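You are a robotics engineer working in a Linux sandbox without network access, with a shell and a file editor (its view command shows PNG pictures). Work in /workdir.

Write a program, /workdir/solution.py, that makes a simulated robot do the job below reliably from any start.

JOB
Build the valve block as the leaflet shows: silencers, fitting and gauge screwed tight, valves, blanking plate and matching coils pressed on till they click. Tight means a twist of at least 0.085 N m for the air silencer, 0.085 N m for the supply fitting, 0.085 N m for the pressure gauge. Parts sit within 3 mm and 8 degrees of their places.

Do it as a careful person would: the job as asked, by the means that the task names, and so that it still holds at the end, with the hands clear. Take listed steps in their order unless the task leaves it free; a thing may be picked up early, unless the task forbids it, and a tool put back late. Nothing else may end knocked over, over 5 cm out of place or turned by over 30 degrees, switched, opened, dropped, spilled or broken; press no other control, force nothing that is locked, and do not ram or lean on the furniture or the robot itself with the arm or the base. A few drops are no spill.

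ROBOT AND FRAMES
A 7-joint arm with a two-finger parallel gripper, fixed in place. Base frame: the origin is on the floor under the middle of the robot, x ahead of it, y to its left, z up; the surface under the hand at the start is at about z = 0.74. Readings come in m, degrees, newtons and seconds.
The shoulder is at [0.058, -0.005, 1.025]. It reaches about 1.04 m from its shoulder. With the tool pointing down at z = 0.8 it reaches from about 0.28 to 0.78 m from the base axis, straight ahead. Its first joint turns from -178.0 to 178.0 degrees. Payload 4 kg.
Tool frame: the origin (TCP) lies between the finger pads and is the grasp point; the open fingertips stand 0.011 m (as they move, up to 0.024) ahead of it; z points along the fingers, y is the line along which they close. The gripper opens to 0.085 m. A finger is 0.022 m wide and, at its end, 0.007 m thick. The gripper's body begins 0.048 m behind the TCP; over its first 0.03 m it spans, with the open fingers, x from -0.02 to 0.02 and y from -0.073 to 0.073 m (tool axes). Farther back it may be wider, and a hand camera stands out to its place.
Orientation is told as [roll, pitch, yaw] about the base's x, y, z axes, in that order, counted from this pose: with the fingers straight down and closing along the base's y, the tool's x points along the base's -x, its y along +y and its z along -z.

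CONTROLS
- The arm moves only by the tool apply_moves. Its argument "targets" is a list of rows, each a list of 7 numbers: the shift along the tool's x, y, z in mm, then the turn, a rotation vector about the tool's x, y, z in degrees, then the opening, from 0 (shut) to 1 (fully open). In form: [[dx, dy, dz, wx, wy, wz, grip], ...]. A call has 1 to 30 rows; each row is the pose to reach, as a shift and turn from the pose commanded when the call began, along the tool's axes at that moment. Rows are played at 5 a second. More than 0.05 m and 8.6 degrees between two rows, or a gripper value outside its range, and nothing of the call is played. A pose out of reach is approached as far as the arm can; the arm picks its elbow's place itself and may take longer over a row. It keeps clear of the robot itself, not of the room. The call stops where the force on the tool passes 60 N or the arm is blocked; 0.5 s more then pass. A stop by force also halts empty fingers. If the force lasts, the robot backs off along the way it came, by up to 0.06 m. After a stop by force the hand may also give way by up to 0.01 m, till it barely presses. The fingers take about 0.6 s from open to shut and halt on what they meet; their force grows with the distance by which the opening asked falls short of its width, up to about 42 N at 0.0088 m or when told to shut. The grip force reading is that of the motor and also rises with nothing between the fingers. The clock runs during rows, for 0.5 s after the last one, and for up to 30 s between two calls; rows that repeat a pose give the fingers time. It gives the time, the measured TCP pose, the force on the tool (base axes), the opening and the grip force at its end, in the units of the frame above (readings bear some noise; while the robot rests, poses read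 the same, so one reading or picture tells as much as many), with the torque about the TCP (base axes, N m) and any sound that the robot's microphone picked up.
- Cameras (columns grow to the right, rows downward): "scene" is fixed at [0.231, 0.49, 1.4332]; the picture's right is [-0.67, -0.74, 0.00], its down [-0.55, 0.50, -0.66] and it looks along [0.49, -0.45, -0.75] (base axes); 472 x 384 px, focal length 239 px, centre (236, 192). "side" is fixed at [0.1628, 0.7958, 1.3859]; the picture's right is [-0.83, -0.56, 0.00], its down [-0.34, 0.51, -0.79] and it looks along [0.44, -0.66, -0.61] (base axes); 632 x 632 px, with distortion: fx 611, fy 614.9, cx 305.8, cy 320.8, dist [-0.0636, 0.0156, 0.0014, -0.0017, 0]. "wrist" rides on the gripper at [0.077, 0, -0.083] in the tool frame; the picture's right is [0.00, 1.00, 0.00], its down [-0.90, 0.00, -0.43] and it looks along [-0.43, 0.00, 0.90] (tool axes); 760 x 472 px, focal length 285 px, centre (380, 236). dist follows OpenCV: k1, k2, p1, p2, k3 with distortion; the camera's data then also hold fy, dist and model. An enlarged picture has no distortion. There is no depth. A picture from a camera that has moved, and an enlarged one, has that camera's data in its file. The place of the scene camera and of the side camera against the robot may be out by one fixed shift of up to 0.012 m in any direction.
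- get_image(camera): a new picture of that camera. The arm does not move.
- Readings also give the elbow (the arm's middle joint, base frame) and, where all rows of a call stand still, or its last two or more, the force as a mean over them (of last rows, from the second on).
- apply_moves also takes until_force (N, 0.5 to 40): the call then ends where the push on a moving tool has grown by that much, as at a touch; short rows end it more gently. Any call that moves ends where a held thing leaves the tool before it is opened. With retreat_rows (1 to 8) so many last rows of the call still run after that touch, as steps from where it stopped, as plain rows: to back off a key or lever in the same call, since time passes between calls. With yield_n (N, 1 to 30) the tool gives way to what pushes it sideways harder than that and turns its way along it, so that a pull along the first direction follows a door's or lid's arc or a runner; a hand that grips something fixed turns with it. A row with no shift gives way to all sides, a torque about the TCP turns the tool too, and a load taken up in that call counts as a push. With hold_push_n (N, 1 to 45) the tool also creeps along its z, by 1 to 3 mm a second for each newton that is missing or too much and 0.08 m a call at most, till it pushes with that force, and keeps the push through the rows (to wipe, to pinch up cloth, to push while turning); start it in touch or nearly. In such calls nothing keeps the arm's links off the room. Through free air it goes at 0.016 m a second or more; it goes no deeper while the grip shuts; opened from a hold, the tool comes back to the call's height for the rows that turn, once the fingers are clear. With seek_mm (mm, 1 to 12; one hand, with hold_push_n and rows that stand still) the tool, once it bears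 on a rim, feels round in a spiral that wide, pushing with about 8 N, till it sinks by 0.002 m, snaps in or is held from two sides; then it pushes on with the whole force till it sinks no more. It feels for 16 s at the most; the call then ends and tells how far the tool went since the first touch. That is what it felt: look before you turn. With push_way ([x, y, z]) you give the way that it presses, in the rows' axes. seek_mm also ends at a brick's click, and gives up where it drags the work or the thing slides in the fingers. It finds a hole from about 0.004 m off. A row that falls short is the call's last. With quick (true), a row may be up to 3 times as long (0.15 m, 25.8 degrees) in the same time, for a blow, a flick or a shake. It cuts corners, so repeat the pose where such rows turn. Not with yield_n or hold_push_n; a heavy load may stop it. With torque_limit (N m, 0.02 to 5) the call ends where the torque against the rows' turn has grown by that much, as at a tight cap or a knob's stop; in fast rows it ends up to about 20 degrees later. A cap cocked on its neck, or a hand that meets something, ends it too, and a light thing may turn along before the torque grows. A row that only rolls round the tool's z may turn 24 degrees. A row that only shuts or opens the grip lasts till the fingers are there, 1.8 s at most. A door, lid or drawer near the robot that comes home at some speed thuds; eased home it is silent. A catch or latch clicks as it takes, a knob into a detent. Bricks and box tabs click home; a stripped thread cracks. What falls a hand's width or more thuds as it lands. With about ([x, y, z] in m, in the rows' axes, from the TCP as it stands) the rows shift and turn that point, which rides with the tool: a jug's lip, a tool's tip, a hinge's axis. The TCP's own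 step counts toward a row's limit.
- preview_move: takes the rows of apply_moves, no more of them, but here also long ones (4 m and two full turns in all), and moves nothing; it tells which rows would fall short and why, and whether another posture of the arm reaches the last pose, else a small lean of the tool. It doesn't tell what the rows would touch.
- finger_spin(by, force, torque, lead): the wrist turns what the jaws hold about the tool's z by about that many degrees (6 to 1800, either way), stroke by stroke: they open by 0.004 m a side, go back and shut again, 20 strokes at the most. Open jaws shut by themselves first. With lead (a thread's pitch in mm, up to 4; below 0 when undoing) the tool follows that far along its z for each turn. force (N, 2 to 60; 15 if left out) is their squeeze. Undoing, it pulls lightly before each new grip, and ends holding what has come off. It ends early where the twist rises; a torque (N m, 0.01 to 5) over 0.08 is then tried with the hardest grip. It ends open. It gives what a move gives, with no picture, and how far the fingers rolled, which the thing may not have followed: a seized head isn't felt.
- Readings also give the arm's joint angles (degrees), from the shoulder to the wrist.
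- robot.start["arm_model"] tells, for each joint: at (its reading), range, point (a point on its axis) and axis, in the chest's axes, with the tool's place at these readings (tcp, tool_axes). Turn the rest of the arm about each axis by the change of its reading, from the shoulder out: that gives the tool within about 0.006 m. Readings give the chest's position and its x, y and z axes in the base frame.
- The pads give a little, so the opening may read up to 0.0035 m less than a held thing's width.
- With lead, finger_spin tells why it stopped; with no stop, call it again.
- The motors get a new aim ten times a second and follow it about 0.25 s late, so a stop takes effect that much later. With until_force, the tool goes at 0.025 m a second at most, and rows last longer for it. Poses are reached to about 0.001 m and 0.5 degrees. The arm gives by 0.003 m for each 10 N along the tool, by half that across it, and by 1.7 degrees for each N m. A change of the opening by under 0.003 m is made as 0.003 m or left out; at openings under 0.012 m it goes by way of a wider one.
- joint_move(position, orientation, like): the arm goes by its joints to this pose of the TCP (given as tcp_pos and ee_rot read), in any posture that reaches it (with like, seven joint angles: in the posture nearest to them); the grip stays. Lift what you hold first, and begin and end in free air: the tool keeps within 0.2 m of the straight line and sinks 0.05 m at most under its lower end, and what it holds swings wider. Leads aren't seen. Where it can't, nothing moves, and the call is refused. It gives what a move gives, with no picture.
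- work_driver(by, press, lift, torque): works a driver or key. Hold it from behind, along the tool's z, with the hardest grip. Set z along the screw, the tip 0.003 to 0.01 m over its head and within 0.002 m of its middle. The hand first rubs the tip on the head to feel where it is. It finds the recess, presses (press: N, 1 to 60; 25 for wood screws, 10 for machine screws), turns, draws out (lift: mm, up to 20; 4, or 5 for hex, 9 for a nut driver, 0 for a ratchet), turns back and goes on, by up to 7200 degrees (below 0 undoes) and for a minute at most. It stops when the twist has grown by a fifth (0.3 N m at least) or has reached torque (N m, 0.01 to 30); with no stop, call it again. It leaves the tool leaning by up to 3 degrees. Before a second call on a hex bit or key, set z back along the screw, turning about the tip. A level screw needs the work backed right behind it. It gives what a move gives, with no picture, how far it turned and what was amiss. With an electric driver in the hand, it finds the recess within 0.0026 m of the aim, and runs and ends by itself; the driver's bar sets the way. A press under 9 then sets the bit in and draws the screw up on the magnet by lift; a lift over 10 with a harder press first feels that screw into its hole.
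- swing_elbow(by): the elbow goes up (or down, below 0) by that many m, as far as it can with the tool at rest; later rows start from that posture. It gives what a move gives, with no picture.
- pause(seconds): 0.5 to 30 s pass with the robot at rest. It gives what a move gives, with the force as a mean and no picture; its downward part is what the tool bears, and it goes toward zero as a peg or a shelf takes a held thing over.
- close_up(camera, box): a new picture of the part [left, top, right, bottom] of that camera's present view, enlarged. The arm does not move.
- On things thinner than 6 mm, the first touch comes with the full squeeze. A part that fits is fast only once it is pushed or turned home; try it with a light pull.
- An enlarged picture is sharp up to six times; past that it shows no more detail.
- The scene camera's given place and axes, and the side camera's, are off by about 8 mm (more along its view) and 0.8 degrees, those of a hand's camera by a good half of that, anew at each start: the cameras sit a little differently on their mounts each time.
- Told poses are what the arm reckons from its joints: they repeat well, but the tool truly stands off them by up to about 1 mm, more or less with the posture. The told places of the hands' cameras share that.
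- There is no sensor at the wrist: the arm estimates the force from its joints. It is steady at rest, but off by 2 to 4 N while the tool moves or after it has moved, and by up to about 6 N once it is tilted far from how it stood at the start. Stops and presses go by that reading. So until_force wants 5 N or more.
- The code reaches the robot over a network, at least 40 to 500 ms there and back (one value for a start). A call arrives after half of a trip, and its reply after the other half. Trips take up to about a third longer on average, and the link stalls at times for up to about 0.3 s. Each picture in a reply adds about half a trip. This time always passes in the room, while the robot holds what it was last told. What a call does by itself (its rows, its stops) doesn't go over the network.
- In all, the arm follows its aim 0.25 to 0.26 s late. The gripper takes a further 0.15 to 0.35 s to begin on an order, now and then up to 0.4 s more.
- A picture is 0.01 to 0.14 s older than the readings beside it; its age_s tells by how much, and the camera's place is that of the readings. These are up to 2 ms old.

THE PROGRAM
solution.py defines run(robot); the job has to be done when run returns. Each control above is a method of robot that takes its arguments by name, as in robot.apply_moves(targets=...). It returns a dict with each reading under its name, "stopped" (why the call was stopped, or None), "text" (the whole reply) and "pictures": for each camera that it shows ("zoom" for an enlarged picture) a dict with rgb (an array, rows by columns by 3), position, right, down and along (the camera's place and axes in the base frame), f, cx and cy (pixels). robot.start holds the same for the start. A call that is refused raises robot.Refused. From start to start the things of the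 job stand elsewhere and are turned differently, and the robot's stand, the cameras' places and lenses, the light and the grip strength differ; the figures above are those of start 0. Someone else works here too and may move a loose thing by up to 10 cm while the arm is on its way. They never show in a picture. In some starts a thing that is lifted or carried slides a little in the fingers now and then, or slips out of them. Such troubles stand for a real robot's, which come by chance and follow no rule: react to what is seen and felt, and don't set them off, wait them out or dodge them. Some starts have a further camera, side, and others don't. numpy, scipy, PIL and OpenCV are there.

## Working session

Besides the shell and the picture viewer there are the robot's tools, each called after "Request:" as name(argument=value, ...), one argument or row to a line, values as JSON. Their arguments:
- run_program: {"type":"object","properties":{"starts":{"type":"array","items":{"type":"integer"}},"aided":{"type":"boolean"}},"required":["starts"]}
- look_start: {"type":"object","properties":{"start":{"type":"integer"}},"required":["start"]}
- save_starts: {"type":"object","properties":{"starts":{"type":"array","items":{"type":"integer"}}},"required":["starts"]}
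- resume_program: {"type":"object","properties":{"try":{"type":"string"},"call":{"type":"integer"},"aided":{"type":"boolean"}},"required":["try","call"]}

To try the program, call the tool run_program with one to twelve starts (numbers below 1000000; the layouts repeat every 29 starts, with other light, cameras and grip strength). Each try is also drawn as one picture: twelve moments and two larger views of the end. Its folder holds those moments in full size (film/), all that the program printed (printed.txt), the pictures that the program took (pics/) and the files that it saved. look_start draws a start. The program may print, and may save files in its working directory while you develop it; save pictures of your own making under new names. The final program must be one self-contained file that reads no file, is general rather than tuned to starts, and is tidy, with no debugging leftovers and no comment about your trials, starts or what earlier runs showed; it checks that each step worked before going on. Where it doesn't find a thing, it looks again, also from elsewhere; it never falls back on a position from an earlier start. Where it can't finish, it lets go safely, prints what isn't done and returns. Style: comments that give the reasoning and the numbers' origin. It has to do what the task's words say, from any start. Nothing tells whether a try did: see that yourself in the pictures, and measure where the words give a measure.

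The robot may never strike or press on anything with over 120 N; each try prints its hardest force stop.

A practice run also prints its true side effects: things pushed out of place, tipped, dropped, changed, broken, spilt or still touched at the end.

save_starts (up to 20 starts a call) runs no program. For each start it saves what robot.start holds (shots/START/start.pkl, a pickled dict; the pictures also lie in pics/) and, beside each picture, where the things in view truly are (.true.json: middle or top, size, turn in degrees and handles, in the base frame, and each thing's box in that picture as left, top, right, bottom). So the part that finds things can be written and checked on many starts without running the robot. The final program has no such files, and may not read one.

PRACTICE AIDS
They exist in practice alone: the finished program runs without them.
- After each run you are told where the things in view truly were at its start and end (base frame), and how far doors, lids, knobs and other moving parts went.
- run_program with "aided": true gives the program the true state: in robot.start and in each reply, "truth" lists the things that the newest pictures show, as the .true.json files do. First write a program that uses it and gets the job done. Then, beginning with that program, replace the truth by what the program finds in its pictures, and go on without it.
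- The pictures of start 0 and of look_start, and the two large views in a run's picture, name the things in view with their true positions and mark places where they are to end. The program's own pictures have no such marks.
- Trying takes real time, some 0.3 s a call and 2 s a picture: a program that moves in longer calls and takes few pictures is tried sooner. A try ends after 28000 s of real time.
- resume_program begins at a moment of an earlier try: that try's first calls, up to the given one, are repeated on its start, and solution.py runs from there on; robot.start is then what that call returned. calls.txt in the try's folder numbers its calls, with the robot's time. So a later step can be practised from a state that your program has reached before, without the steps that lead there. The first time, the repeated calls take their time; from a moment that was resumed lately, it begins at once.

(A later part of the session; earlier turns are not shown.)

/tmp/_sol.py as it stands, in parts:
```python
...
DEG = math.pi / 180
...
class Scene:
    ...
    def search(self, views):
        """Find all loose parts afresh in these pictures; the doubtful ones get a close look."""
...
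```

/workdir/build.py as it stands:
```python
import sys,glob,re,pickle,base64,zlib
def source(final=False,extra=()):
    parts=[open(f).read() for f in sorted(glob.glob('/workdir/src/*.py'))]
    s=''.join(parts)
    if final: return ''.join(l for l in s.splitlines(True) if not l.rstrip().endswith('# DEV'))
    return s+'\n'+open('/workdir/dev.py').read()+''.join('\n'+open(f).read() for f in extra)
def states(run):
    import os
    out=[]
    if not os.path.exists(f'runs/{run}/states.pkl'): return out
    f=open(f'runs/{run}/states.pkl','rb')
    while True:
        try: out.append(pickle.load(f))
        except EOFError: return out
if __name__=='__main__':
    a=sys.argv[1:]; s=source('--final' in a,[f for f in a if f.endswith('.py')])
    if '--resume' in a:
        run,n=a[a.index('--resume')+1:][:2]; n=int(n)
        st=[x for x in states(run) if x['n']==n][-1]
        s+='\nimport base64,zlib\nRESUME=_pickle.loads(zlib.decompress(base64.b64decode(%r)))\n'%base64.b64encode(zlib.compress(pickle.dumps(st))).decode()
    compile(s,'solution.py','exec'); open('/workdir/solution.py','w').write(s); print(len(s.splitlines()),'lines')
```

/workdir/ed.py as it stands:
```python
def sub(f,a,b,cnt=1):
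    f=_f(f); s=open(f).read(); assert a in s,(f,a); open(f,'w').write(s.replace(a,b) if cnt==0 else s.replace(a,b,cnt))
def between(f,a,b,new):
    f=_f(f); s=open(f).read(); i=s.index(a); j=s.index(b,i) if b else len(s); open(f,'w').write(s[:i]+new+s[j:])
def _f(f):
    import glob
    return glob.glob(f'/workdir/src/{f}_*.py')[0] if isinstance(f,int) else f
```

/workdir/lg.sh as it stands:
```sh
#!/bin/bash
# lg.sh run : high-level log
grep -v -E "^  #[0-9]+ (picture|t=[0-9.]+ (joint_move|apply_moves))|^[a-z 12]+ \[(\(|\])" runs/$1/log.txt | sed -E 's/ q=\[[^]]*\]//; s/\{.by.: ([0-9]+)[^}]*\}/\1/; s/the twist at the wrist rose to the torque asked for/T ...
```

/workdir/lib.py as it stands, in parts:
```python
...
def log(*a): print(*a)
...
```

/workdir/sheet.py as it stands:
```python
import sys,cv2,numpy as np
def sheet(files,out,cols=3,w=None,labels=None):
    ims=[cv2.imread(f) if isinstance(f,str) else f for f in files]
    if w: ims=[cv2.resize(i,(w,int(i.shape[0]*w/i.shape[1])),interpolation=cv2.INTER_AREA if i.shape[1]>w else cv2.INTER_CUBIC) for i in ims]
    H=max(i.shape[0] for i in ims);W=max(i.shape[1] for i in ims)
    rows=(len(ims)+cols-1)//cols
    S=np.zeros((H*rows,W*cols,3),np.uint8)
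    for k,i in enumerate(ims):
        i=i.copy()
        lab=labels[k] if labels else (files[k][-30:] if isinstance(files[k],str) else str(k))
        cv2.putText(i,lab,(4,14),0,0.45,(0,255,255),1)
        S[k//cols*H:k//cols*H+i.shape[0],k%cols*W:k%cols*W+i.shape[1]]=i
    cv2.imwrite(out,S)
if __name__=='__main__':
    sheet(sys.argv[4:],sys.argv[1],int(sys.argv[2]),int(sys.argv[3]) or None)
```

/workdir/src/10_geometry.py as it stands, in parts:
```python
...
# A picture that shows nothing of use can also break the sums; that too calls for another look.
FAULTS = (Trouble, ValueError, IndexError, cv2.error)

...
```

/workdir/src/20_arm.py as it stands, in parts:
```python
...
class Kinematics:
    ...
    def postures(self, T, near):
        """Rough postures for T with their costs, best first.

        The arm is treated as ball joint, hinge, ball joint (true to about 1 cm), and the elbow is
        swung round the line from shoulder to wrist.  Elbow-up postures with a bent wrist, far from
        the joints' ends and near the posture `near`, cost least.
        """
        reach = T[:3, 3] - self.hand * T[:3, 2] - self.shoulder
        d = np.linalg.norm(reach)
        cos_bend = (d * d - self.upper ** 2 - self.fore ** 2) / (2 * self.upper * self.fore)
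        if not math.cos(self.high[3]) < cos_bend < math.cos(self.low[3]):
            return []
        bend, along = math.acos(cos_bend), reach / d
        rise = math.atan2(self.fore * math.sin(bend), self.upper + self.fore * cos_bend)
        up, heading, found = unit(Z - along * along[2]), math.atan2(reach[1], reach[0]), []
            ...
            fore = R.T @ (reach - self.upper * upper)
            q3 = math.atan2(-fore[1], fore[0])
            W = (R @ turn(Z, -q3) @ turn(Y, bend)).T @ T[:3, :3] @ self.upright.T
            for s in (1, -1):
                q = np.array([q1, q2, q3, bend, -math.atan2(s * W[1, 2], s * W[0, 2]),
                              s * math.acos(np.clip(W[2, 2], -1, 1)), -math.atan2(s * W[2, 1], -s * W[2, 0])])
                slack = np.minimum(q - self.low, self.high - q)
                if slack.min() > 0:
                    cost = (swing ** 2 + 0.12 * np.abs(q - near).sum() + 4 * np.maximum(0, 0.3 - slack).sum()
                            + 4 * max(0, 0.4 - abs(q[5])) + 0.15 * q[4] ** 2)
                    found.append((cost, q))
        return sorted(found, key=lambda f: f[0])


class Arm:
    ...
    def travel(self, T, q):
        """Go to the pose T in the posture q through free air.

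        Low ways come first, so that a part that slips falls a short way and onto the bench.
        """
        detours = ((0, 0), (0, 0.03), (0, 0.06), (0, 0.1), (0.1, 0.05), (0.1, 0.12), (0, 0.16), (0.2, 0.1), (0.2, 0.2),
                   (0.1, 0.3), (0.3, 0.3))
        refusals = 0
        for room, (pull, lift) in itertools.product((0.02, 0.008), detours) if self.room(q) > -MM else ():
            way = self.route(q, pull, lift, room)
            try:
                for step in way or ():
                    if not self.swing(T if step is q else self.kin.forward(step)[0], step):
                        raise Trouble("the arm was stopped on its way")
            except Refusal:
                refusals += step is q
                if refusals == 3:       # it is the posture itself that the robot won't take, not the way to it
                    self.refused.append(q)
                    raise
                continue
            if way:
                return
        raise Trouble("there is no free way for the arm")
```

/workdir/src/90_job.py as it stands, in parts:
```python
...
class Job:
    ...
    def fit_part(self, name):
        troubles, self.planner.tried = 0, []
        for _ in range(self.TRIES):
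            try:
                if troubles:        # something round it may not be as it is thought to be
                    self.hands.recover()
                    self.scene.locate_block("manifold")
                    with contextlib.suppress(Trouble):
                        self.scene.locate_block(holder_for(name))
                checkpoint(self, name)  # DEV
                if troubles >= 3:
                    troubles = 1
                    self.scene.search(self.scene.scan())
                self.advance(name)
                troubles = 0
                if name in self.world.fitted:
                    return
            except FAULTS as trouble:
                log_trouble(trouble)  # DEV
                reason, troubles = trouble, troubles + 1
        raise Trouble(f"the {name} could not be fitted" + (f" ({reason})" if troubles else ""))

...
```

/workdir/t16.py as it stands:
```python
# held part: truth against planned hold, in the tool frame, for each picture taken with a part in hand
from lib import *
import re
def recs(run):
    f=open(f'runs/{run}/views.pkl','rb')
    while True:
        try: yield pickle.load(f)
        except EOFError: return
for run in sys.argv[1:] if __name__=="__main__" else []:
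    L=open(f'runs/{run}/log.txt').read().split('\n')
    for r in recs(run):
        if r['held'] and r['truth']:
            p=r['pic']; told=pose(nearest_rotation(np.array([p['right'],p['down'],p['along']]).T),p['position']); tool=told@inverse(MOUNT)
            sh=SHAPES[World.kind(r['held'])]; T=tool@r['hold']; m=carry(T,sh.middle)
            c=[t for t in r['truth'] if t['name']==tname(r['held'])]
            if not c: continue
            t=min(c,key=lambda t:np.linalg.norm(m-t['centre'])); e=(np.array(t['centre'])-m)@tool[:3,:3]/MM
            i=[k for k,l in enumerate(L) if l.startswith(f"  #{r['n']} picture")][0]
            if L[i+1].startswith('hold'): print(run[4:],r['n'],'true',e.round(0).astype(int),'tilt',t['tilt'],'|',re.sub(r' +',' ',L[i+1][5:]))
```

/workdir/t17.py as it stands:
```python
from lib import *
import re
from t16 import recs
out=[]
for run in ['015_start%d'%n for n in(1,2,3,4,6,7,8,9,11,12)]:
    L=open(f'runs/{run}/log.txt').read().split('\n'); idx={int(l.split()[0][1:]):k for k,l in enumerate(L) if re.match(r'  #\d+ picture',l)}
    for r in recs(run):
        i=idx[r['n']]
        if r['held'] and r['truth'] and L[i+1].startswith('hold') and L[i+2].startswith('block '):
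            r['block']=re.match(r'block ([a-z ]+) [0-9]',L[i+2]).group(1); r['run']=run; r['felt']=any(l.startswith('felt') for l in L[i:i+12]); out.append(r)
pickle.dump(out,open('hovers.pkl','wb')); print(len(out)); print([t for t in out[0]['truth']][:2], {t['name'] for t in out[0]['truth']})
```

```bash
cd /workdir && cat > t24.py <<'EOF'
from lib import *
import re,glob
A=[];Rf=[]
for d in sorted(glob.glob('runs/01[56]_start*')):
    q=None
    for l in open(d+'/log.txt'):
        m=re.search(r' q=(\[.*?\])',l)
        if m:
            q1=np.array(eval(m.group(1)))
            if 'joint_move' in l and q is not None and np.abs(q1-q).max()>10: A.append(np.r_[q,q1])
            q=q1
        elif l.startswith('REFUSED'):
            r=np.r_[q,eval(re.search(r"'like': (\[.*?\])",l).group(1))].round()
            if not any((r==x).all() for x in Rf): Rf.append(r)
A=np.array(A);Rf=np.array(Rf)
cr=lambda M:M[:,5]*M[:,12]<=0
print(len(A),len(Rf),'crossing',cr(A).sum(),cr(Rf).sum())
print('refused, not crossing'); print(Rf[~cr(Rf)].astype(int))
print('refused, crossing'); print(Rf[cr(Rf)].astype(int)[::3])
print('accepted, crossing'); print(A[cr(A)].astype(int)[::6])
EOF
python3 t24.py
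```

```text
4340 46 crossing 137 41
refused, not crossing
[[  36   79    0    8   27   92   92   27   67   -1   31    9   87   43]
 [  69   18   13  129 -116  -24   71   68   29   10  119  -70   -1   61]
 [  62   10    4  123 -131  -35   89   63   23    3  115  -81   -9   74]
 [  60    6    2  118 -138  -41   98   63   23    3  115  -81   -9   74]
 [  65  -18   12  131 -133  -24  131   66   -2   10  123  -93   -6  111]]
refused, crossing
[[  27   30   16  130  -68  -20   26    4   31   18  110  -39   28  -13]
 [ -13   30  -16  130   74  -19  -31   25   36  -20  102   46   39   30]
 [ -15   20  -19  126  110  -21  -70   21   10  -14  137   85   12  -36]
 [  -9    9   -9  119  132  -34  -97   13   30   -9  107  102    3  -41]
 [  -7   31  -11  135   82  -24  -25   13   34  -30  117   54   28   12]
 [  -6   17   -9  130  116  -29  -64   19   33   -6  113   99    5  -30]
 [  13   44   24   97  -65   13  -33   22   55   -1   91  -90  -54   40]
 [  69   18   13  129 -116  -24   71   56   19   26  121  -37   24   49]
 [  65  -18   12  131 -133  -24  131   30  -10   11  120  -41   44   84]
 [ -12   27   12  128   91  -22  119    9   32    9  109   27   31  129]
 [  -7   17   16  123  121  -26   87   37   16   24  135   68   30   72]
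 [  -1   18  -10  129  122  -23  -79   19   23  -24  123   72   22  -17]
 [   4   10   -3  123  137  -34  -97   26   13  -11  128   88   12  -32]
 [   6  -17  -17  130  151  -21  -92   57    1   -7  121   68   50    9]]
accepted, crossing
[[  44   40   15  102  -21   12  -22   31   45    0  120   -2  -38    1]
 [  61   41    4   81   42   46   52   66   41   29  105   49   -4   92]
 [   9   27   -7  119   19   14   -5    2   39   -1  135   19  -31   -2]
 [  22   46  -39   92   46   32   43   47   44   -2  108    5  -24   -2]
 [  34   36   17  113  -40   10   -7   39   45    1  122  -46  -41   11]
 [  26   41  -19   90   22   35   41   38   43    1  113  -13  -28    6]
 [  44   45    0  120   -9  -38    2   38   33   -2  108   -6    1    2]
 [  32   32    0  114    0   -3    0   33   28    0   94    2   35   -4]
 [  13   32   18  130   37  -14  139   11   38   12  102    9   33  131]
 [  31   40   -1  119   -2  -25    2   31   31    0   96   -2   26    2]
 [  32   32    2  119    4  -14   -1   35   27    1   98    4   30   -5]
 [  -8   57  -39  120   19  -27 -145   -8   42  -42  103   21   19 -132]
 [  21   27   -2  109  106   -2  -40   66   24   -8  137   89   50  -36]
 [  46   31    6  120   15  -13   -4   51   26    5   99   14   31  -18]
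 [  24   26   -9  108   -8   28   35   50   33    8  127  -47  -20   19]
 [  29   32   -1  112   -3    0    2   27   30   -1   92   -2   37    3]
 [  29   31    4  115    6   -3   -2   30   27    1   96    4   34   -3]
 [  32   33    5  116   12  -13   -1   34   27    3   97   12   30   -8]
 [ -27   39   -2  136   24  -40   -1  -14   36    0  110   -2   11  -23]
 [  50   41    3   95   -4   14   -6   69   49   20  111  -30  -26   -3]
 [  37   46    0  119   -9  -36    3   33   34   -3  107   -6    2    3]
 [  30   41   -2  122    7  -25   -2   34   31    0   98    4   26   -4]
 [  48   27   12  129  -25   -9   10   36   40  -10   86   21   51   41]]
```

```bash
cd /workdir && for s in 13 20 21; do grep -A9 "no free way" runs/016_start$s/log.txt | grep -v picture | sed -E 's/ F=.*q=/ q=/; s/it found no way.*//; s/ +/ /g' | cut -c1-150; echo; done; ./lg.sh 016_start18 150 | grep -E "^(hold|block |lowered|felt|pressed|== move)" | grep -v "block found" | grep -B5 "^felt" | cut -c1-130; ./lg.sh 016_start16 150 | grep -E "^(hold|block |lowered|felt|pressed|== move)" | grep -v "block found" | grep -B4 -A5 "^felt" | cut -c1-130
```

```text
TROUBLE there is no free way for the arm
 #204 t=595.6 apply_moves 3 p=[0.423, 0.1802, 1.1286] r=[42.2, 25.3, -90.9] q=[-18, -21, -30, 123, 145, -31, -92] 
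== set down fitting holder
 #205 t=600.3 joint_move p=[0.466, 0.2413, 1.0192] r=[-37.4, 44.2, -171.2] q=[-19, 12, -29, 131, 86, -33, -81] 
 #206 t=604.7 joint_move p=[0.5099, 0.3024, 0.9086] r=[-61.7, -15.3, 143.0] q=[-8, 41, -25, 130, 50, -43, -106] 
 #207 t=607.9 joint_move p=[0.5534, 0.3631, 0.7988] r=[-0.1, -51.9, 60.3] q=[-3, 59, -38, 114, 18, -24, -147] 
hold fitting 0.97 0.97 0.88 [ 0.7 0.4 -0. ] [ 1.3 0.5 -0.7] [ 0. 0.6 -0. ]
block fitting holder 0.99 0.96 [-0.7 -0.9 0.1 0. -0. -0.1]
 #209 t=609.5 apply_moves 1 p=[0.5535, 0.363, 0.7911] r=[0.2, -52.6, 59.8] q=[-3, 60, -37, 115, 18, -26, -146] 

TROUBLE there is no free way for the arm
 #150 t=373.6 apply_moves 3 p=[0.3672, 0.2596, 1.1359] r=[6.0, 50.4, -137.6] q=[70, -20, 14, 126, -138, -30, 137] 
== set down fitting holder
 #151 t=376.7 joint_move p=[0.4294, 0.3001, 1.0256] r=[59.2, 9.7, -94.8] q=[77, 16, 8, 126, -96, -52, 125] 
 #152 t=379.5 joint_move p=[0.4923, 0.3389, 0.9157] r=[68.2, -43.0, -68.7] q=[81, 48, 20, 128, -60, -59, 132] 
 #153 t=383.4 joint_move p=[0.5554, 0.3778, 0.8057] r=[-0.1, -59.8, 30.3] q=[67, 59, 34, 124, 1, -53, 146] 
hold silencer 2 0.99 1.0 0.71 [ 1.3 -0.5 0. ] [ 1. -0.5 0.5] [ 0. -0.4 -0. ]
block fitting holder 0.98 0.66 [-0.5 0.6 -0.3 0. 0. -0.1]
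 #155 t=384.6 apply_moves 1 p=[0.5553, 0.3796, 0.7991] r=[0.0, -59.8, 30.2] q=[67, 60, 34, 123, 0, -53, 146] 

TROUBLE there is no free way for the arm
 #214 t=634.3 apply_moves 3 p=[0.402, 0.2034, 1.1265] r=[43.5, 22.9, -81.2] q=[3, -19, -17, 125, 153, -28, -94] 
== set down fitting holder
 #215 t=638.3 joint_move p=[0.4522, 0.2762, 1.0164] r=[-34.2, 40.0, -157.9] q=[-6, 13, -19, 123, 106, -38, -98] 
 #216 t=642.7 joint_move p=[0.5022, 0.3495, 0.906] r=[-63.5, -18.7, 154.6] q=[-4, 45, -24, 120, 70, -43, -121] 
 #217 t=646.3 joint_move p=[0.5528, 0.4225, 0.7962] r=[-0.2, -60.1, 60.2] q=[5, 63, -33, 113, 22, -38, -152] 
hold fitting 0.98 0.98 0.84 [2.2 1.2 0. ] [1.6 1.3 0.7] [ 0. -1. -0.]
block fitting holder 0.8 0.72 [-2.6 -0.6 0.9 0. -0. 0. ]
 #219 t=648.0 apply_moves 1 p=[0.5519, 0.422, 0.7909] r=[0.1, -59.1, 59.9] q=[6, 63, -33, 112, 21, -37, -152] 

lowered silencer 1 None -0.5
== move silencer 1 -> fitting holder cost 1.1 lean 45 w 16 [0.6736 0.2795 0.7469]
hold silencer 1 0.95 0.99 0.65 [-0.5 1.1 -0. ] [1.1 1. 1.1] [0. 3. 0.]
block fitting holder 1.0 0.18 [-1.4 0.6 -0.6 0. 0. -0. ]
lowered silencer 1 fitting holder 9.2
felt 1.9 [-0.4 -5.6]
== move silencer 1 -> manifold cost 0.2 lean 0 w 16 [0.7232 0.1926 0.7633]
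hold silencer 1 0.96 0.96 0.73 [0.8 1.1 0. ] [0.6 1.1 0.4] [ 0. 0.4 -0. ]
block manifold 0.96 0.32 [-0.6 0. -0. -0. 0. 0.1]
lowered silencer 1 manifold 8.7
felt 4.2 [-3.8 2.8]
--
pressed blue valve 32 -1.6 [-10.7 -3.2 22.4] True
== move red valve -> valve holder cost 2.9 lean 45 w 76 [ 0.6838 -0.1036 0.7471]
hold red valve 0.83 0.92 0.92 [0.2 1.2 0. ] [-0.8 0.8 1.5] [-0. 0.3 0. ]
block valve holder 0.97 0.14 [-1.1 -0. -0.4 -0. 0. 0. ]
lowered red valve valve holder 8.6
felt 0.6 [-1.3 3.2]
--
pressed red valve 32 -0.7 [-8.6 -2.6 25.9] True
== move yellow valve -> valve holder cost 2.5 lean 45 w 76 [ 0.6832 -0.1023 0.7472]
hold yellow valve 0.89 0.94 0.93 [1.5 1.3 0. ] [0.6 0.9 1.2] [-0. -0. 0.]
block valve holder 0.97 0.15 [-1.7 -0.1 -0.4 -0. 0. 0. ]
lowered yellow valve valve holder 8.2
felt 0.2 [-4.2 -0.5]
hold red valve 0.8 0.9 0.88 [3.8 0.7 0. ] [ 2.8 -0. 2.1] [ 0. 1.2 -0. ]
block manifold 0.95 0.42 [ 0.1 0.5 0. -0. -0. -0. ]
lowered red valve manifold 9.3
pressed red valve 22 9.2 [-7.8 -1.3 21. ] False
felt 7.6 [-4.5 -3.4]
pressed red valve 22 5.0 [-4.9 -2.7 19.9] False
pressed red valve 32 -7.5 [-8.1 -0.9 23.8] True
== move yellow valve -> manifold cost 0.8 lean 0 w 76 [0.6999 0.1111 0.7641]
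hold yellow valve 0.87 0.87 0.73 [ 0.9 0.2 -0. ] [ 1.7 -0. 0.5] [0. 3.6 0. ]
block manifold 0.82 0.34 [ 0. 0.2 -0. 0. -0. -0. ]
```

```bash
cd /workdir && sed -i "s/\['015_start%d'%n for n in(1,2,3,4,6,7,8,9,11,12)\]/['016_start%d'%n for n in(13,15,16,17,18,19,20,21,22,23)]/; s/; print(\[t for.*//" t17.py && python3 t17.py && python3 t18.py && python3 t19.py | head -33 | grep -E "slanted|vertical|z1|firm cur" | head -12; cat > t25.py <<'EOF'
from lib import *
for r in pickle.load(open('hov_res.pkl','rb')):
    sl=r['tool'][2,2]>-.95; b='z1' if sl else 'cur'
    if r['felt']: print(r['run'][4:],r['n'],r['name'],'slant' if sl else 'vert','tilt',r['tilt'],{k:((v-r['B'][b])).round(1).tolist() for k,v in r['P'].items()},'B',r['B'][b].round(1))
EOF
python3 t25.py | cut -c1-200; grep calibr runs/016_start*/log.txt | cut -c10-100
```

```text
182
slanted 71
   plan z1 median 1.01  90% 1.68 max 5.2  >2mm: 4
   firm cur median 0.77  90% 2.17 max 3.6  >2mm: 9
   firm z1 median 0.76  90% 1.69 max 3.5  >2mm: 5
   free z1 median 0.72  90% 1.16 max 2.1  >2mm: 2
  block z1 [1.   1.11 0.7 ]
vertical 111
   plan z1 median 0.76  90% 1.45 max 3.0  >2mm: 3
   firm cur median 0.77  90% 1.35 max 2.9  >2mm: 1
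   firm z1 median 0.81  90% 1.41 max 2.7  >2mm: 1
   free z1 median 0.76  90% 1.32 max 2.2  >2mm: 1
  block z1 [0.91 1.14 0.63]
start13 95 silencer 1 slant tilt 1 {'plan': [0.4, -0.5, -3.1], 'firm': [0.8, 0.4, -3.3], 'free': [-0.5, 1.0, -2.0]} B [ 0.3 -0.1 -0.1]
start15 523 yellow valve vert tilt 0 {'plan': [0.6, 0.4, -0.7], 'firm': [0.2, 0.3, -0.7], 'free': [0.1, 1.2, 0.8]} B [-0.4  0.5  0.1]
start16 377 red valve vert tilt 1 {'plan': [-0.0, -2.9, -2.2], 'firm': [0.5, 0.9, -2.2], 'free': [-0.1, -0.8, -0.1]} B [ 0.4 -0.8 -0.1]
start17 320 blue valve slant tilt 0 {'plan': [0.7, -0.3, 0.8], 'firm': [0.7, -0.4, 0.9], 'free': [0.5, -0.1, 2.1]} B [ 1.2 -0.2  0.5]
start18 97 silencer 1 slant tilt 1 {'plan': [-0.5, -0.9, -1.5], 'firm': [0.6, -0.7, -1.1], 'free': [0.1, 0.0, -1.5]} B [ 0.8 -0.1  0.2]
start18 121 silencer 1 vert tilt 2 {'plan': [-0.8, -1.0, -1.4], 'firm': [-1.0, 0.3, -1.4], 'free': [-0.7, 0.2, -1.0]} B [0.7 1.  0.7]
start18 386 red valve slant tilt 0 {'plan': [-0.2, 0.3, 0.0], 'firm': [1.1, 0.4, 0.2], 'free': [0.5, -1.5, 0.5]} B [ 0.6  0.5 -0.1]
start18 442 yellow valve slant tilt 0 {'plan': [-0.9, -0.4, -1.3], 'firm': [0.4, 0.6, -0.2], 'free': [-0.0, -0.8, 0.1]} B [ 0.7  0.3 -0.3]
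start19 506 red valve slant tilt 0 {'plan': [-0.3, -1.4, -20.3], 'firm': [-1.3, -0.9, -21.2], 'free': [-1.0, -1.9, -19.9]} B [ 0.2 -0.8  0.2]
start21 350 blue valve slant tilt 1 {'plan': [1.3, 0.4, -4.4], 'firm': [1.1, 1.0, -3.4], 'free': [0.1, -0.5, 0.8]} B [-1.8  1.  -0.8]
start21 460 yellow valve slant tilt 1 {'plan': [1.4, 5.0, -0.7], 'firm': [1.5, 2.1, -4.4], 'free': [0.5, 1.3, -1.1]} B [-2.   0.6 -0.8]
start22 368 blue valve slant tilt 1 {'plan': [0.2, -1.0, 3.6], 'firm': [-0.6, 0.2, 4.8], 'free': [0.6, 0.4, 3.3]} B [0.8 2.8 1.1]
start23 158 silencer 2 vert tilt 1 {'plan': [1.9, 0.4, 0.4], 'firm': [1.1, 0.4, 0.4], 'free': [0.9, -0.0, -0.3]} B [-1.7  1.1  0.6]
start13/log.txt:calibrated [ 5.99  3.46  3.46 -0.85 -0.56 -0.31] [0.85, 0.35, 0.85, 0.83, 0
start15/log.txt:calibrated [ 2.44  1.09  3.48 -0.16 -0.56 -0.16] [0.87, 0.39, 0.87, 0.79, 0
start16/log.txt:calibrated [ 4.95 -3.12  3.98  0.23 -0.24 -0.08] [0.86, 0.38, 0.86, 0.73, 0
start17/log.txt:calibrated [-1.66  1.3  -5.31  0.53  0.24  0.23] [0.88, 0.38, 0.88, 0.86, 0
start18/log.txt:calibrated [ 5.4   1.03  2.8   0.28 -0.14 -0.17] [0.87, 0.38, 0.87, 0.74, 0
start19/log.txt:calibrated [-2.12  3.47  2.47  0.24  0.77 -0.35] [0.86, 0.37, 0.86, 0.75, 0
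start20/log.txt:calibrated [-3.01  5.96 -1.07  0.45  0.02  0.13] [0.88, 0.38, 0.88, 0.82, 0
start21/log.txt:calibrated [ 0.83 -5.57 -1.64 -0.39  0.17 -0.17] [0.86, 0.37, 0.86, 0.86, 0
start22/log.txt:calibrated [ 1.8   5.88 -7.81 -0.26  0.34 -0.42] [0.89, 0.4, 0.89, 0.87, 0.
start23/log.txt:calibrated [-2.36 -1.64 -8.05  0.05  0.04 -0.35] [0.89, 0.4, 0.89, 0.88, 0.
```

```bash
cd /workdir && python3 - <<'EOF'
from ed import *
sub(20,'''        the joints' ends and near the posture `near`, cost least.
''','''        the joints' ends and near the posture `near`, cost least.  The robot will not take the wrist
        through its straight pose while the forearm is rolled far, so that costs extra.
''')
sub(20,'''                    cost = (swing ** 2 + 0.12 * np.abs(q - near).sum() + 4 * np.maximum(0, 0.3 - slack).sum()
                            + 4 * max(0, 0.4 - abs(q[5])) + 0.15 * q[4] ** 2)
''','''                    flips = q[5] * near[5] < 0 and abs((q[4] * near[5] - near[4] * q[5]) / (near[5] - q[5])) > 45 * DEG
                    cost = (swing ** 2 + 0.12 * np.abs(q - near).sum() + 4 * np.maximum(0, 0.3 - slack).sum()
                            + 4 * max(0, 0.4 - abs(q[5])) + 0.15 * q[4] ** 2 + 1.5 * flips)
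''')
sub(20,'''                refusals += step is q
                if refusals == 3:       # it is the posture itself that the robot won't take, not the way to it
''','''                refusals += 1
                if refusals == 4:       # another posture is then likelier to help than another way
''')
sub(10,'FAULTS = (Trouble, ValueError, IndexError, cv2.error)','FAULTS = (Trouble, ValueError, LookupError, cv2.error)')
sub(90,'''        troubles, self.planner.tried = 0, []
''','''        troubles, self.planner.tried, self.arm.refused = 0, [], []
''')
EOF
python3 build.py; export OMP_NUM_THREADS=1; (timeout 280 python3 mc.py 300:400 > mc0.txt &) ; timeout 280 python3 mc.py 400:500 > mc1.txt; sleep 3; cat mc0.txt mc1.txt | grep -c OK; grep FAIL mc0.txt mc1.txt -h
```

```text
2177 lines
101
FAIL 329 moved 015_start6 yellow coil [ 0.804 -0.174  0.753] 180 ['NONE'] 0.9
```

Request:
run_program(
  starts=[24,25,27,28,31,36,38,42,49,50],
  aided=true,
)

```text
start 24: the program ran to its end; ended at 1528 s after 647 calls; force stops 0; side effects: none; picture: runs/017_start24/film.png
truly, at the start (base frame, m): valve manifold middle [0.748, 0.053, 0.756], turned -85.0 degrees; air silencer middle [0.768, 0.359, 0.748], turned 42.0 degrees; air silencer middle [0.638, 0.003, 0.748], turned -103.0 degrees; supply fitting middle [0.609, 0.26, 0.749], turned -144.0 degrees; pressure gauge middle [0.652, 0.395, 0.76], turned 156.0 degrees; blue valve middle [0.899, -0.22, 0.75], turned -31.0 degrees; red valve middle [0.617, -0.107, 0.75], turned 120.0 degrees; yellow valve middle [0.834, -0.356, 0.75], turned -158.0 degrees; blanking plate middle [0.598, 0.105, 0.752], turned 128.0 degrees; blue solenoid coil middle [0.591, -0.309, 0.753], turned 50.0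 degrees; red solenoid coil middle [0.579, -0.226, 0.753], turned 121.0 degrees; yellow solenoid coil middle [0.65, -0.25, 0.753], turned -29.0 degrees; valve holder middle [0.728, -0.195, 0.747], turned -90.0 degrees; blue module box middle [0.443, -0.635, 0.753], turned -92.0 degrees
truly, at the end (base frame, m): valve manifold middle [0.748, 0.053, 0.756], turned -85.0 degrees; air silencer middle [0.766, 0.165, 0.785], turned 95.0 degrees; air silencer middle [0.715, 0.16, 0.785], turned 70.0 degrees; supply fitting middle [0.719, 0.11, 0.782], turned 5.0 degrees; pressure gauge middle [0.768, 0.115, 0.79], turned 170.0 degrees; blue valve middle [0.899, -0.22, 0.75], turned -31.0 degrees; red valve middle [0.617, -0.107, 0.75], turned 120.0 degrees; yellow valve middle [0.834, -0.356, 0.75], turned -158.0 degrees; blanking plate middle [0.598, 0.105, 0.752], turned 128.0 degrees; blue solenoid coil middle [0.591, -0.309, 0.753], turned 50.0 degrees; red solenoid coil middle [0.579, -0.226, 0.753], turned 121.0 degrees; yellow solenoid coil middle [0.65, -0.25, 0.753], turned -29.0 degrees; valve holder middle [0.728, -0.195, 0.747], turned -90.0 degrees; valve block leaflet middle [0.917, 0.07, 0.873], turned -90.0 degrees; tissue paper roll middle [0.923, -0.64, 0.865], turned -90.0 degrees
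Giving up: the blue valve could not be fitted (there is no room to take the blue valve).
Not done: blue valve, red valve, yellow valve, plate, blue coil, red coil, yellow coil

start 25: the program ran to its end; ended at 1641 s after 679 calls; force stops 0; side effects: none; picture: runs/017_start25/film.png
truly, at the start (base frame, m): valve manifold middle [0.746, 0.026, 0.756], turned -86.0 degrees; air silencer middle [0.807, 0.374, 0.748], turned -111.0 degrees; air silencer middle [0.589, 0.262, 0.748], turned 151.0 degrees; supply fitting middle [0.561, -0.056, 0.749], turned -8.0 degrees; pressure gauge middle [0.61, 0.355, 0.76], turned -89.0 degrees; blue valve middle [0.816, -0.284, 0.752], turned 1.0 degrees; red valve middle [0.592, -0.151, 0.75], turned -55.0 degrees; yellow valve middle [0.651, -0.292, 0.75], turned -4.0 degrees; blanking plate middle [0.602, 0.036, 0.752], turned 103.0 degrees; blue solenoid coil middle [0.559, -0.299, 0.753], turned -93.0 degrees; red solenoid coil middle [0.842, -0.402, 0.753], turned 40.0 degrees; yellow solenoid coil middle [0.626, -0.38, 0.753], turned 44.0 degrees; valve holder middle [0.746, -0.222, 0.747], turned -89.0 degrees
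truly, at the end (base frame, m): valve manifold middle [0.748, 0.026, 0.756], turned -85.0 degrees; air silencer middle [0.766, 0.138, 0.785], turned -176.0 degrees; air silencer middle [0.714, 0.134, 0.785], turned 40.0 degrees; supply fitting middle [0.718, 0.084, 0.782], turned 95.0 degrees; pressure gauge middle [0.768, 0.088, 0.79], turned 124.0 degrees; blue valve middle [0.748, 0.039, 0.796], turned -85.0 degrees; red valve middle [0.752, -0.001, 0.797], turned -85.0 degrees; yellow valve middle [0.755, -0.04, 0.796], turned -85.0 degrees; blanking plate middle [0.758, -0.08, 0.776], turned -85.0 degrees; blue solenoid coil middle [0.77, 0.041, 0.815], turned -53.0 degrees; red solenoid coil middle [0.774, 0.001, 0.815], turned 155.0 degrees; yellow solenoid coil middle [0.777, -0.039, 0.815], turned 78.0 degrees; valve holder middle [0.746, -0.221, 0.747], turned -88.0 degrees; valve block leaflet middle [0.917, 0.02, 0.873], turned -90.0 degrees
The valve block is built.

start 27: the program ran to its end; ended at 2257 s after 1194 calls; force stops 0; side effects: vb yellow on the floor; picture: runs/017_start27/film.png
truly, at the start (base frame, m): valve manifold middle [0.701, 0.012, 0.756], turned -89.0 degrees; air silencer middle [0.704, 0.36, 0.748], turned -52.0 degrees; air silencer middle [0.602, 0.046, 0.748], turned -149.0 degrees; supply fitting middle [0.726, 0.234, 0.749], turned 164.0 degrees; pressure gauge middle [0.543, 0.115, 0.76], turned 148.0 degrees; blue valve middle [0.579, -0.054, 0.75], turned 31.0 degrees; red valve middle [0.535, -0.418, 0.75], turned 142.0 degrees; yellow valve middle [0.493, -0.023, 0.75], turned -122.0 degrees; blanking plate middle [0.681, -0.254, 0.759], turned -86.0 degrees; blue solenoid coil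 middle [0.774, -0.287, 0.753], turned 133.0 degrees; red solenoid coil middle [0.517, -0.141, 0.753], turned 134.0 degrees; yellow solenoid coil middle [0.577, -0.18, 0.753], turned -53.0 degrees
truly, at the end (base frame, m): valve manifold middle [0.697, 0.011, 0.756], turned -90.0 degrees; air silencer middle [0.673, 0.121, 0.785], turned 30.0 degrees; air silencer middle [0.725, 0.121, 0.785], turned 121.0 degrees; supply fitting middle [0.673, 0.071, 0.782], turned 0.0 degrees; pressure gauge middle [0.723, 0.071, 0.79], turned -38.0 degrees; blue valve middle [0.699, 0.024, 0.797], turned -90.0 degrees; red valve middle [0.699, -0.016, 0.797], turned -90.0 degrees; yellow valve middle [-0.775, 0.007, 0.01], turned -96.0 degrees; blanking plate middle [0.696, -0.246, 0.759], turned -93.0 degrees; blue solenoid coil middle [0.774, -0.287, 0.753], turned 133.0 degrees; red solenoid coil middle [0.517, -0.141, 0.753], turned 134.0 degrees; yellow solenoid coil middle [0.577, -0.18, 0.753], turned -53.0 degrees; fitting holder middle [0.642, 0.26, 0.747], turned -90.0 degrees
Giving up: the yellow valve could not be fitted (the yellow valve was not found).
Not done: yellow valve, plate, blue coil, red coil, yellow coil

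start 28: the program ran to its end; ended at 1473 s after 649 calls; force stops 0; side effects: none; picture: runs/017_start28/film.png
truly, at the start (base frame, m): valve manifold middle [0.686, 0.17, 0.756], turned -90.0 degrees; air silencer middle [0.728, 0.364, 0.748], turned -167.0 degrees; air silencer middle [0.604, 0.269, 0.748], turned -174.0 degrees; supply fitting middle [0.554, 0.336, 0.749], turned 177.0 degrees; pressure gauge middle [0.561, 0.11, 0.76], turned 5.0 degrees; blue valve middle [0.8, -0.168, 0.75], turned -131.0 degrees; red valve middle [0.593, -0.134, 0.75], turned -79.0 degrees; yellow valve middle [0.663, -0.257, 0.75], turned -36.0 degrees; blanking plate middle [0.581, 0.195, 0.752], turned 60.0 degrees; blue solenoid coil middle [0.59, -0.032, 0.753], turned -106.0 degrees; red solenoid coil middle [0.588, 0.028, 0.753], turned 145.0 degrees; yellow solenoid coil middle [0.568, -0.239, 0.753], turned 22.0 degrees; fitting holder middle [0.643, 0.41, 0.747], turned -90.0 degrees; valve block leaflet middle [0.865, 0.267, 0.873], turned -91.0 degrees
truly, at the end (base frame, m): valve manifold middle [0.686, 0.171, 0.756], turned -91.0 degrees; air silencer middle [0.663, 0.281, 0.785], turned 152.0 degrees; air silencer middle [0.715, 0.28, 0.785], turned 120.0 degrees; supply fitting middle [0.662, 0.231, 0.782], turned 119.0 degrees; pressure gauge middle [0.712, 0.23, 0.79], turned -175.0 degrees; blue valve middle [0.688, 0.184, 0.796], turned -91.0 degrees; red valve middle [0.688, 0.144, 0.796], turned -91.0 degrees; yellow valve middle [0.687, 0.104, 0.796], turned -91.0 degrees; blanking plate middle [0.686, 0.064, 0.776], turned 89.0 degrees; blue solenoid coil middle [0.71, 0.183, 0.815], turned -106.0 degrees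; red solenoid coil middle [0.71, 0.143, 0.815], turned 138.0 degrees; yellow solenoid coil middle [0.709, 0.103, 0.815], turned 27.0 degrees; valve holder middle [0.677, -0.093, 0.747], turned -90.0 degrees; valve block leaflet middle [0.865, 0.267, 0.873], turned -91.0 degrees; fitting holder middle [0.643, 0.41, 0.747], turned -90.0 degrees
The valve block is built.

start 31: the program ran to its end; ended at 1420 s after 621 calls; force stops 0; side effects: none; picture: runs/017_start31/film.png
truly, at the start (base frame, m): valve manifold middle [0.673, 0.047, 0.756], turned -100.0 degrees; air silencer middle [0.696, 0.331, 0.748], turned -91.0 degrees; air silencer middle [0.535, 0.178, 0.748], turned 109.0 degrees; supply fitting middle [0.538, 0.076, 0.749], turned -130.0 degrees; pressure gauge middle [0.582, 0.381, 0.76], turned 79.0 degrees; blue valve middle [0.769, -0.409, 0.75], turned 20.0 degrees; red valve middle [0.53, -0.107, 0.75], turned -114.0 degrees; yellow valve middle [0.569, -0.194, 0.75], turned -2.0 degrees; blanking plate middle [0.531, -0.284, 0.752], turned 117.0 degrees; blue solenoid coil middle [0.527, 0.122, 0.753], turned -111.0 degrees; red solenoid coil middle [0.539, 0.003, 0.753], turned 21.0 degrees; yellow solenoid coil middle [0.483, -0.212, 0.753], turned -85.0 degrees
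truly, at the end (base frame, m): valve manifold middle [0.668, 0.047, 0.756], turned -102.0 degrees; air silencer middle [0.718, 0.148, 0.785], turned 17.0 degrees; air silencer middle [0.667, 0.159, 0.785], turned 22.0 degrees; supply fitting middle [0.657, 0.111, 0.782], turned 78.0 degrees; pressure gauge middle [0.706, 0.1, 0.79], turned -153.0 degrees; blue valve middle [0.673, 0.059, 0.797], turned -102.0 degrees; red valve middle [0.664, 0.02, 0.797], turned -102.0 degrees; yellow valve middle [0.656, -0.019, 0.796], turned -102.0 degrees; blanking plate middle [0.647, -0.058, 0.776], turned 78.0 degrees; blue solenoid coil middle [0.694, 0.055, 0.815], turned -154.0 degrees; red solenoid coil middle [0.686, 0.015, 0.815], turned 34.0 degrees; yellow solenoid coil middle [0.677, -0.024, 0.815], turned -69.0 degrees; valve block leaflet middle [0.861, 0.041, 0.873], turned -90.0 degrees; valve holder middle [0.677, -0.245, 0.747], turned -90.0 degrees; fitting holder middle [0.643, 0.26, 0.747], turned -90.0 degrees
The valve block is built.

start 36: the program ran to its end; ended at 1394 s after 619 calls; force stops 0; side effects: none; picture: runs/017_start36/film.png
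truly, at the start (base frame, m): valve manifold middle [0.666, 0.146, 0.756], turned -90.0 degrees; air silencer middle [0.541, 0.372, 0.748], turned -102.0 degrees; air silencer middle [0.496, 0.208, 0.748], turned -57.0 degrees; supply fitting middle [0.552, 0.283, 0.749], turned 127.0 degrees; pressure gauge middle [0.572, 0.199, 0.76], turned -15.0 degrees; blue valve middle [0.853, -0.155, 0.75], turned 42.0 degrees; red valve middle [0.545, -0.206, 0.75], turned -9.0 degrees; yellow valve middle [0.546, -0.104, 0.75], turned -169.0 degrees; blanking plate middle [0.76, -0.301, 0.752], turned -22.0 degrees; blue solenoid coil middle [0.568, 0.109, 0.753], turned 39.0 degrees; red solenoid coil middle [0.549, 0.035, 0.753], turned -6.0 degrees; yellow solenoid coil middle [0.547, -0.028, 0.753], turned 97.0 degrees
truly, at the end (base frame, m): valve manifold middle [0.659, 0.144, 0.756], turned -92.0 degrees; air silencer middle [0.691, 0.253, 0.785], turned 118.0 degrees; air silencer middle [0.639, 0.255, 0.785], turned 94.0 degrees; supply fitting middle [0.637, 0.205, 0.782], turned 29.0 degrees; pressure gauge middle [0.687, 0.203, 0.79], turned -165.0 degrees; blue valve middle [0.662, 0.157, 0.796], turned -92.0 degrees; red valve middle [0.66, 0.118, 0.797], turned -92.0 degrees; yellow valve middle [0.659, 0.077, 0.797], turned -92.0 degrees; blanking plate middle [0.657, 0.037, 0.776], turned 87.0 degrees; blue solenoid coil middle [0.684, 0.156, 0.815], turned 5.0 degrees; red solenoid coil middle [0.682, 0.117, 0.815], turned 14.0 degrees; yellow solenoid coil middle [0.681, 0.077, 0.815], turned 97.0 degrees; valve block leaflet middle [0.852, 0.202, 0.873], turned -85.0 degrees; valve holder middle [0.677, -0.145, 0.747], turned -90.0 degrees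; fitting holder middle [0.642, 0.361, 0.747], turned -91.0 degrees
The valve block is built.

start 38: the program ran to its end; ended at 1429 s after 599 calls; force stops 0; side effects: none; picture: runs/017_start38/film.png
truly, at the start (base frame, m): valve manifold middle [0.476, 0.198, 0.756], turned -78.0 degrees; air silencer middle [0.623, 0.322, 0.748], turned 155.0 degrees; air silencer middle [0.424, 0.382, 0.748], turned 54.0 degrees; supply fitting middle [0.586, 0.221, 0.749], turned -118.0 degrees; pressure gauge middle [0.592, 0.511, 0.755], turned 91.0 degrees; blue valve middle [0.484, 0.006, 0.75], turned -6.0 degrees; red valve middle [0.437, -0.121, 0.75], turned 167.0 degrees; yellow valve middle [0.607, 0.069, 0.75], turned -132.0 degrees; blanking plate middle [0.499, -0.137, 0.752], turned -2.0 degrees; blue solenoid coil middle [0.551, -0.243, 0.753], turned 77.0 degrees; red solenoid coil middle [0.638, -0.238, 0.753], turned 18.0 degrees; yellow solenoid coil middle [0.391, -0.021, 0.753], turned 0.0 degrees; fitting holder middle [0.543, 0.41, 0.747], turned -90.0 degrees
truly, at the end (base frame, m): valve manifold middle [0.476, 0.199, 0.756], turned -79.0 degrees; air silencer middle [0.482, 0.312, 0.785], turned 135.0 degrees; air silencer middle [0.431, 0.302, 0.785], turned 131.0 degrees; supply fitting middle [0.44, 0.253, 0.782], turned 41.0 degrees; pressure gauge middle [0.489, 0.262, 0.79], turned 177.0 degrees; blue valve middle [0.475, 0.212, 0.796], turned -79.0 degrees; red valve middle [0.483, 0.173, 0.797], turned -79.0 degrees; yellow valve middle [0.491, 0.133, 0.796], turned -79.0 degrees; blanking plate middle [0.498, 0.094, 0.776], turned 101.0 degrees; blue solenoid coil middle [0.497, 0.216, 0.815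], turned 148.0 degrees; red solenoid coil middle [0.505, 0.177, 0.815], turned 56.0 degrees; yellow solenoid coil middle [0.512, 0.138, 0.815], turned 42.0 degrees; valve holder middle [0.578, -0.095, 0.747], turned -90.0 degrees; valve block leaflet middle [0.776, 0.179, 0.873], turned -90.0 degrees
The valve block is built.

start 42: the program ran to its end; ended at 1321 s after 586 calls; force stops 0; side effects: none; picture: runs/017_start42/film.png
truly, at the start (base frame, m): valve manifold middle [0.647, 0.148, 0.756], turned -92.0 degrees; air silencer middle [0.48, 0.305, 0.748], turned 34.0 degrees; air silencer middle [0.686, 0.361, 0.748], turned 162.0 degrees; supply fitting middle [0.509, 0.145, 0.749], turned -44.0 degrees; pressure gauge middle [0.743, 0.489, 0.76], turned 57.0 degrees; blue valve middle [0.505, -0.119, 0.75], turned 168.0 degrees; red valve middle [0.531, -0.246, 0.75], turned -105.0 degrees; yellow valve middle [0.556, 0.121, 0.75], turned -27.0 degrees; blanking plate middle [0.469, 0.063, 0.752], turned 147.0 degrees; blue solenoid coil middle [0.558, 0.22, 0.753], turned 179.0 degrees; red solenoid coil middle [0.527, 0.016, 0.753], turned -175.0 degrees; yellow solenoid coil middle [0.46, -0.024, 0.753], turned -125.0 degrees; valve holder middle [0.628, -0.095, 0.747], turned -90.0 degrees
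truly, at the end (base frame, m): valve manifold middle [0.648, 0.149, 0.756], turned -92.0 degrees; air silencer middle [0.628, 0.26, 0.785], turned 120.0 degrees; air silencer middle [0.68, 0.258, 0.785], turned 30.0 degrees; supply fitting middle [0.626, 0.21, 0.782], turned 148.0 degrees; pressure gauge middle [0.676, 0.208, 0.79], turned 93.0 degrees; blue valve middle [0.651, 0.162, 0.797], turned -92.0 degrees; red valve middle [0.649, 0.122, 0.797], turned -92.0 degrees; yellow valve middle [0.648, 0.082, 0.797], turned -92.0 degrees; blanking plate middle [0.646, 0.042, 0.776], turned 88.0 degrees; blue solenoid coil middle [0.673, 0.161, 0.815], turned 119.0 degrees; red solenoid coil middle [0.671, 0.121, 0.815], turned -152.0 degrees; yellow solenoid coil middle [0.67, 0.081, 0.815], turned -123.0 degrees; valve block leaflet middle [0.817, 0.17, 0.873], turned -90.0 degrees; valve holder middle [0.628, -0.095, 0.747], turned -90.0 degrees; fitting holder middle [0.592, 0.41, 0.747], turned -90.0 degrees
The valve block is built.

start 49: the program ran to its end; ended at 1542 s after 682 calls; force stops 0; side effects: none; picture: runs/017_start49/film.png
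truly, at the start (base frame, m): valve manifold middle [0.576, 0.153, 0.756], turned -89.0 degrees; air silencer middle [0.411, 0.279, 0.748], turned -84.0 degrees; air silencer middle [0.423, 0.218, 0.748], turned -91.0 degrees; supply fitting middle [0.471, 0.275, 0.749], turned -23.0 degrees; pressure gauge middle [0.574, 0.491, 0.76], turned 26.0 degrees; blue valve middle [0.513, -0.076, 0.75], turned -171.0 degrees; red valve middle [0.454, -0.048, 0.75], turned -61.0 degrees; yellow valve middle [0.447, -0.279, 0.75], turned 41.0 degrees; blanking plate middle [0.712, -0.281, 0.752], turned 120.0 degrees; blue solenoid coil middle [0.411, 0.07, 0.753], turned -129.0 degrees; red solenoid coil middle [0.484, -0.135, 0.753], turned -150.0 degrees; yellow solenoid coil middle [0.446, 0.159, 0.753], turned -55.0 degrees; fitting holder middle [0.543, 0.36, 0.747], turned -90.0 degrees; valve block leaflet middle [0.775, 0.125, 0.873], turned -90.0 degrees
truly, at the end (base frame, m): valve manifold middle [0.576, 0.152, 0.756], turned -89.0 degrees; air silencer middle [0.602, 0.262, 0.785], turned 91.0 degrees; air silencer middle [0.55, 0.262, 0.785], turned 36.0 degrees; supply fitting middle [0.551, 0.212, 0.782], turned -89.0 degrees; pressure gauge middle [0.601, 0.212, 0.79], turned 118.0 degrees; blue valve middle [0.578, 0.165, 0.797], turned -89.0 degrees; red valve middle [0.578, 0.125, 0.797], turned -89.0 degrees; yellow valve middle [0.579, 0.085, 0.796], turned -89.0 degrees; blanking plate middle [0.579, 0.045, 0.776], turned 91.0 degrees; blue solenoid coil middle [0.6, 0.166, 0.815], turned -71.0 degrees; red solenoid coil middle [0.6, 0.125, 0.815], turned -124.0 degrees; yellow solenoid coil middle [0.601, 0.086, 0.815], turned -73.0 degrees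; valve holder middle [0.6, -0.125, 0.747], turned -81.0 degrees; valve block leaflet middle [0.775, 0.125, 0.873], turned -90.0 degrees
The valve block is built.

start 50: the program ran to its end; ended at 1406 s after 593 calls; force stops 0; side effects: none; picture: runs/017_start50/film.png
truly, at the start (base frame, m): valve manifold middle [0.62, 0.18, 0.756], turned -95.0 degrees; air silencer middle [0.64, 0.543, 0.748], turned 80.0 degrees; air silencer middle [0.476, 0.349, 0.748], turned 147.0 degrees; supply fitting middle [0.445, 0.181, 0.749], turned -33.0 degrees; pressure gauge middle [0.762, 0.43, 0.76], turned 106.0 degrees; blue valve middle [0.553, -0.246, 0.75], turned -24.0 degrees; red valve middle [0.76, -0.16, 0.75], turned -153.0 degrees; yellow valve middle [0.59, 0.028, 0.763], turned -77.0 degrees; blanking plate middle [0.478, -0.133, 0.752], turned -173.0 degrees; blue solenoid coil middle [0.529, 0.245, 0.753], turned -158.0 degrees; red solenoid coil middle [0.522, 0.142, 0.753], turned 104.0 degrees; yellow solenoid coil middle [0.529, -0.139, 0.753], turned -7.0 degrees; fitting holder middle [0.593, 0.41, 0.747], turned -90.0 degrees
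truly, at the end (base frame, m): valve manifold middle [0.621, 0.181, 0.756], turned -95.0 degrees; air silencer middle [0.605, 0.292, 0.785], turned 116.0 degrees; air silencer middle [0.657, 0.288, 0.785], turned 59.0 degrees; supply fitting middle [0.601, 0.242, 0.782], turned 55.0 degrees; pressure gauge middle [0.651, 0.238, 0.79], turned 99.0 degrees; blue valve middle [0.624, 0.193, 0.796], turned -95.0 degrees; red valve middle [0.62, 0.154, 0.797], turned -95.0 degrees; yellow valve middle [0.617, 0.114, 0.796], turned -95.0 degrees; blanking plate middle [0.613, 0.074, 0.776], turned 85.0 degrees; blue solenoid coil middle [0.646, 0.192, 0.815], turned 175.0 degrees; red solenoid coil middle [0.642, 0.152, 0.815], turned 71.0 degrees; yellow solenoid coil middle [0.639, 0.112, 0.815], turned -3.0 degrees; valve block leaflet middle [0.804, 0.162, 0.873], turned -89.0 degrees; valve holder middle [0.628, -0.095, 0.747], turned -90.0 degrees; fitting holder middle [0.594, 0.41, 0.747], turned -92.0 degrees
The valve block is built.
```

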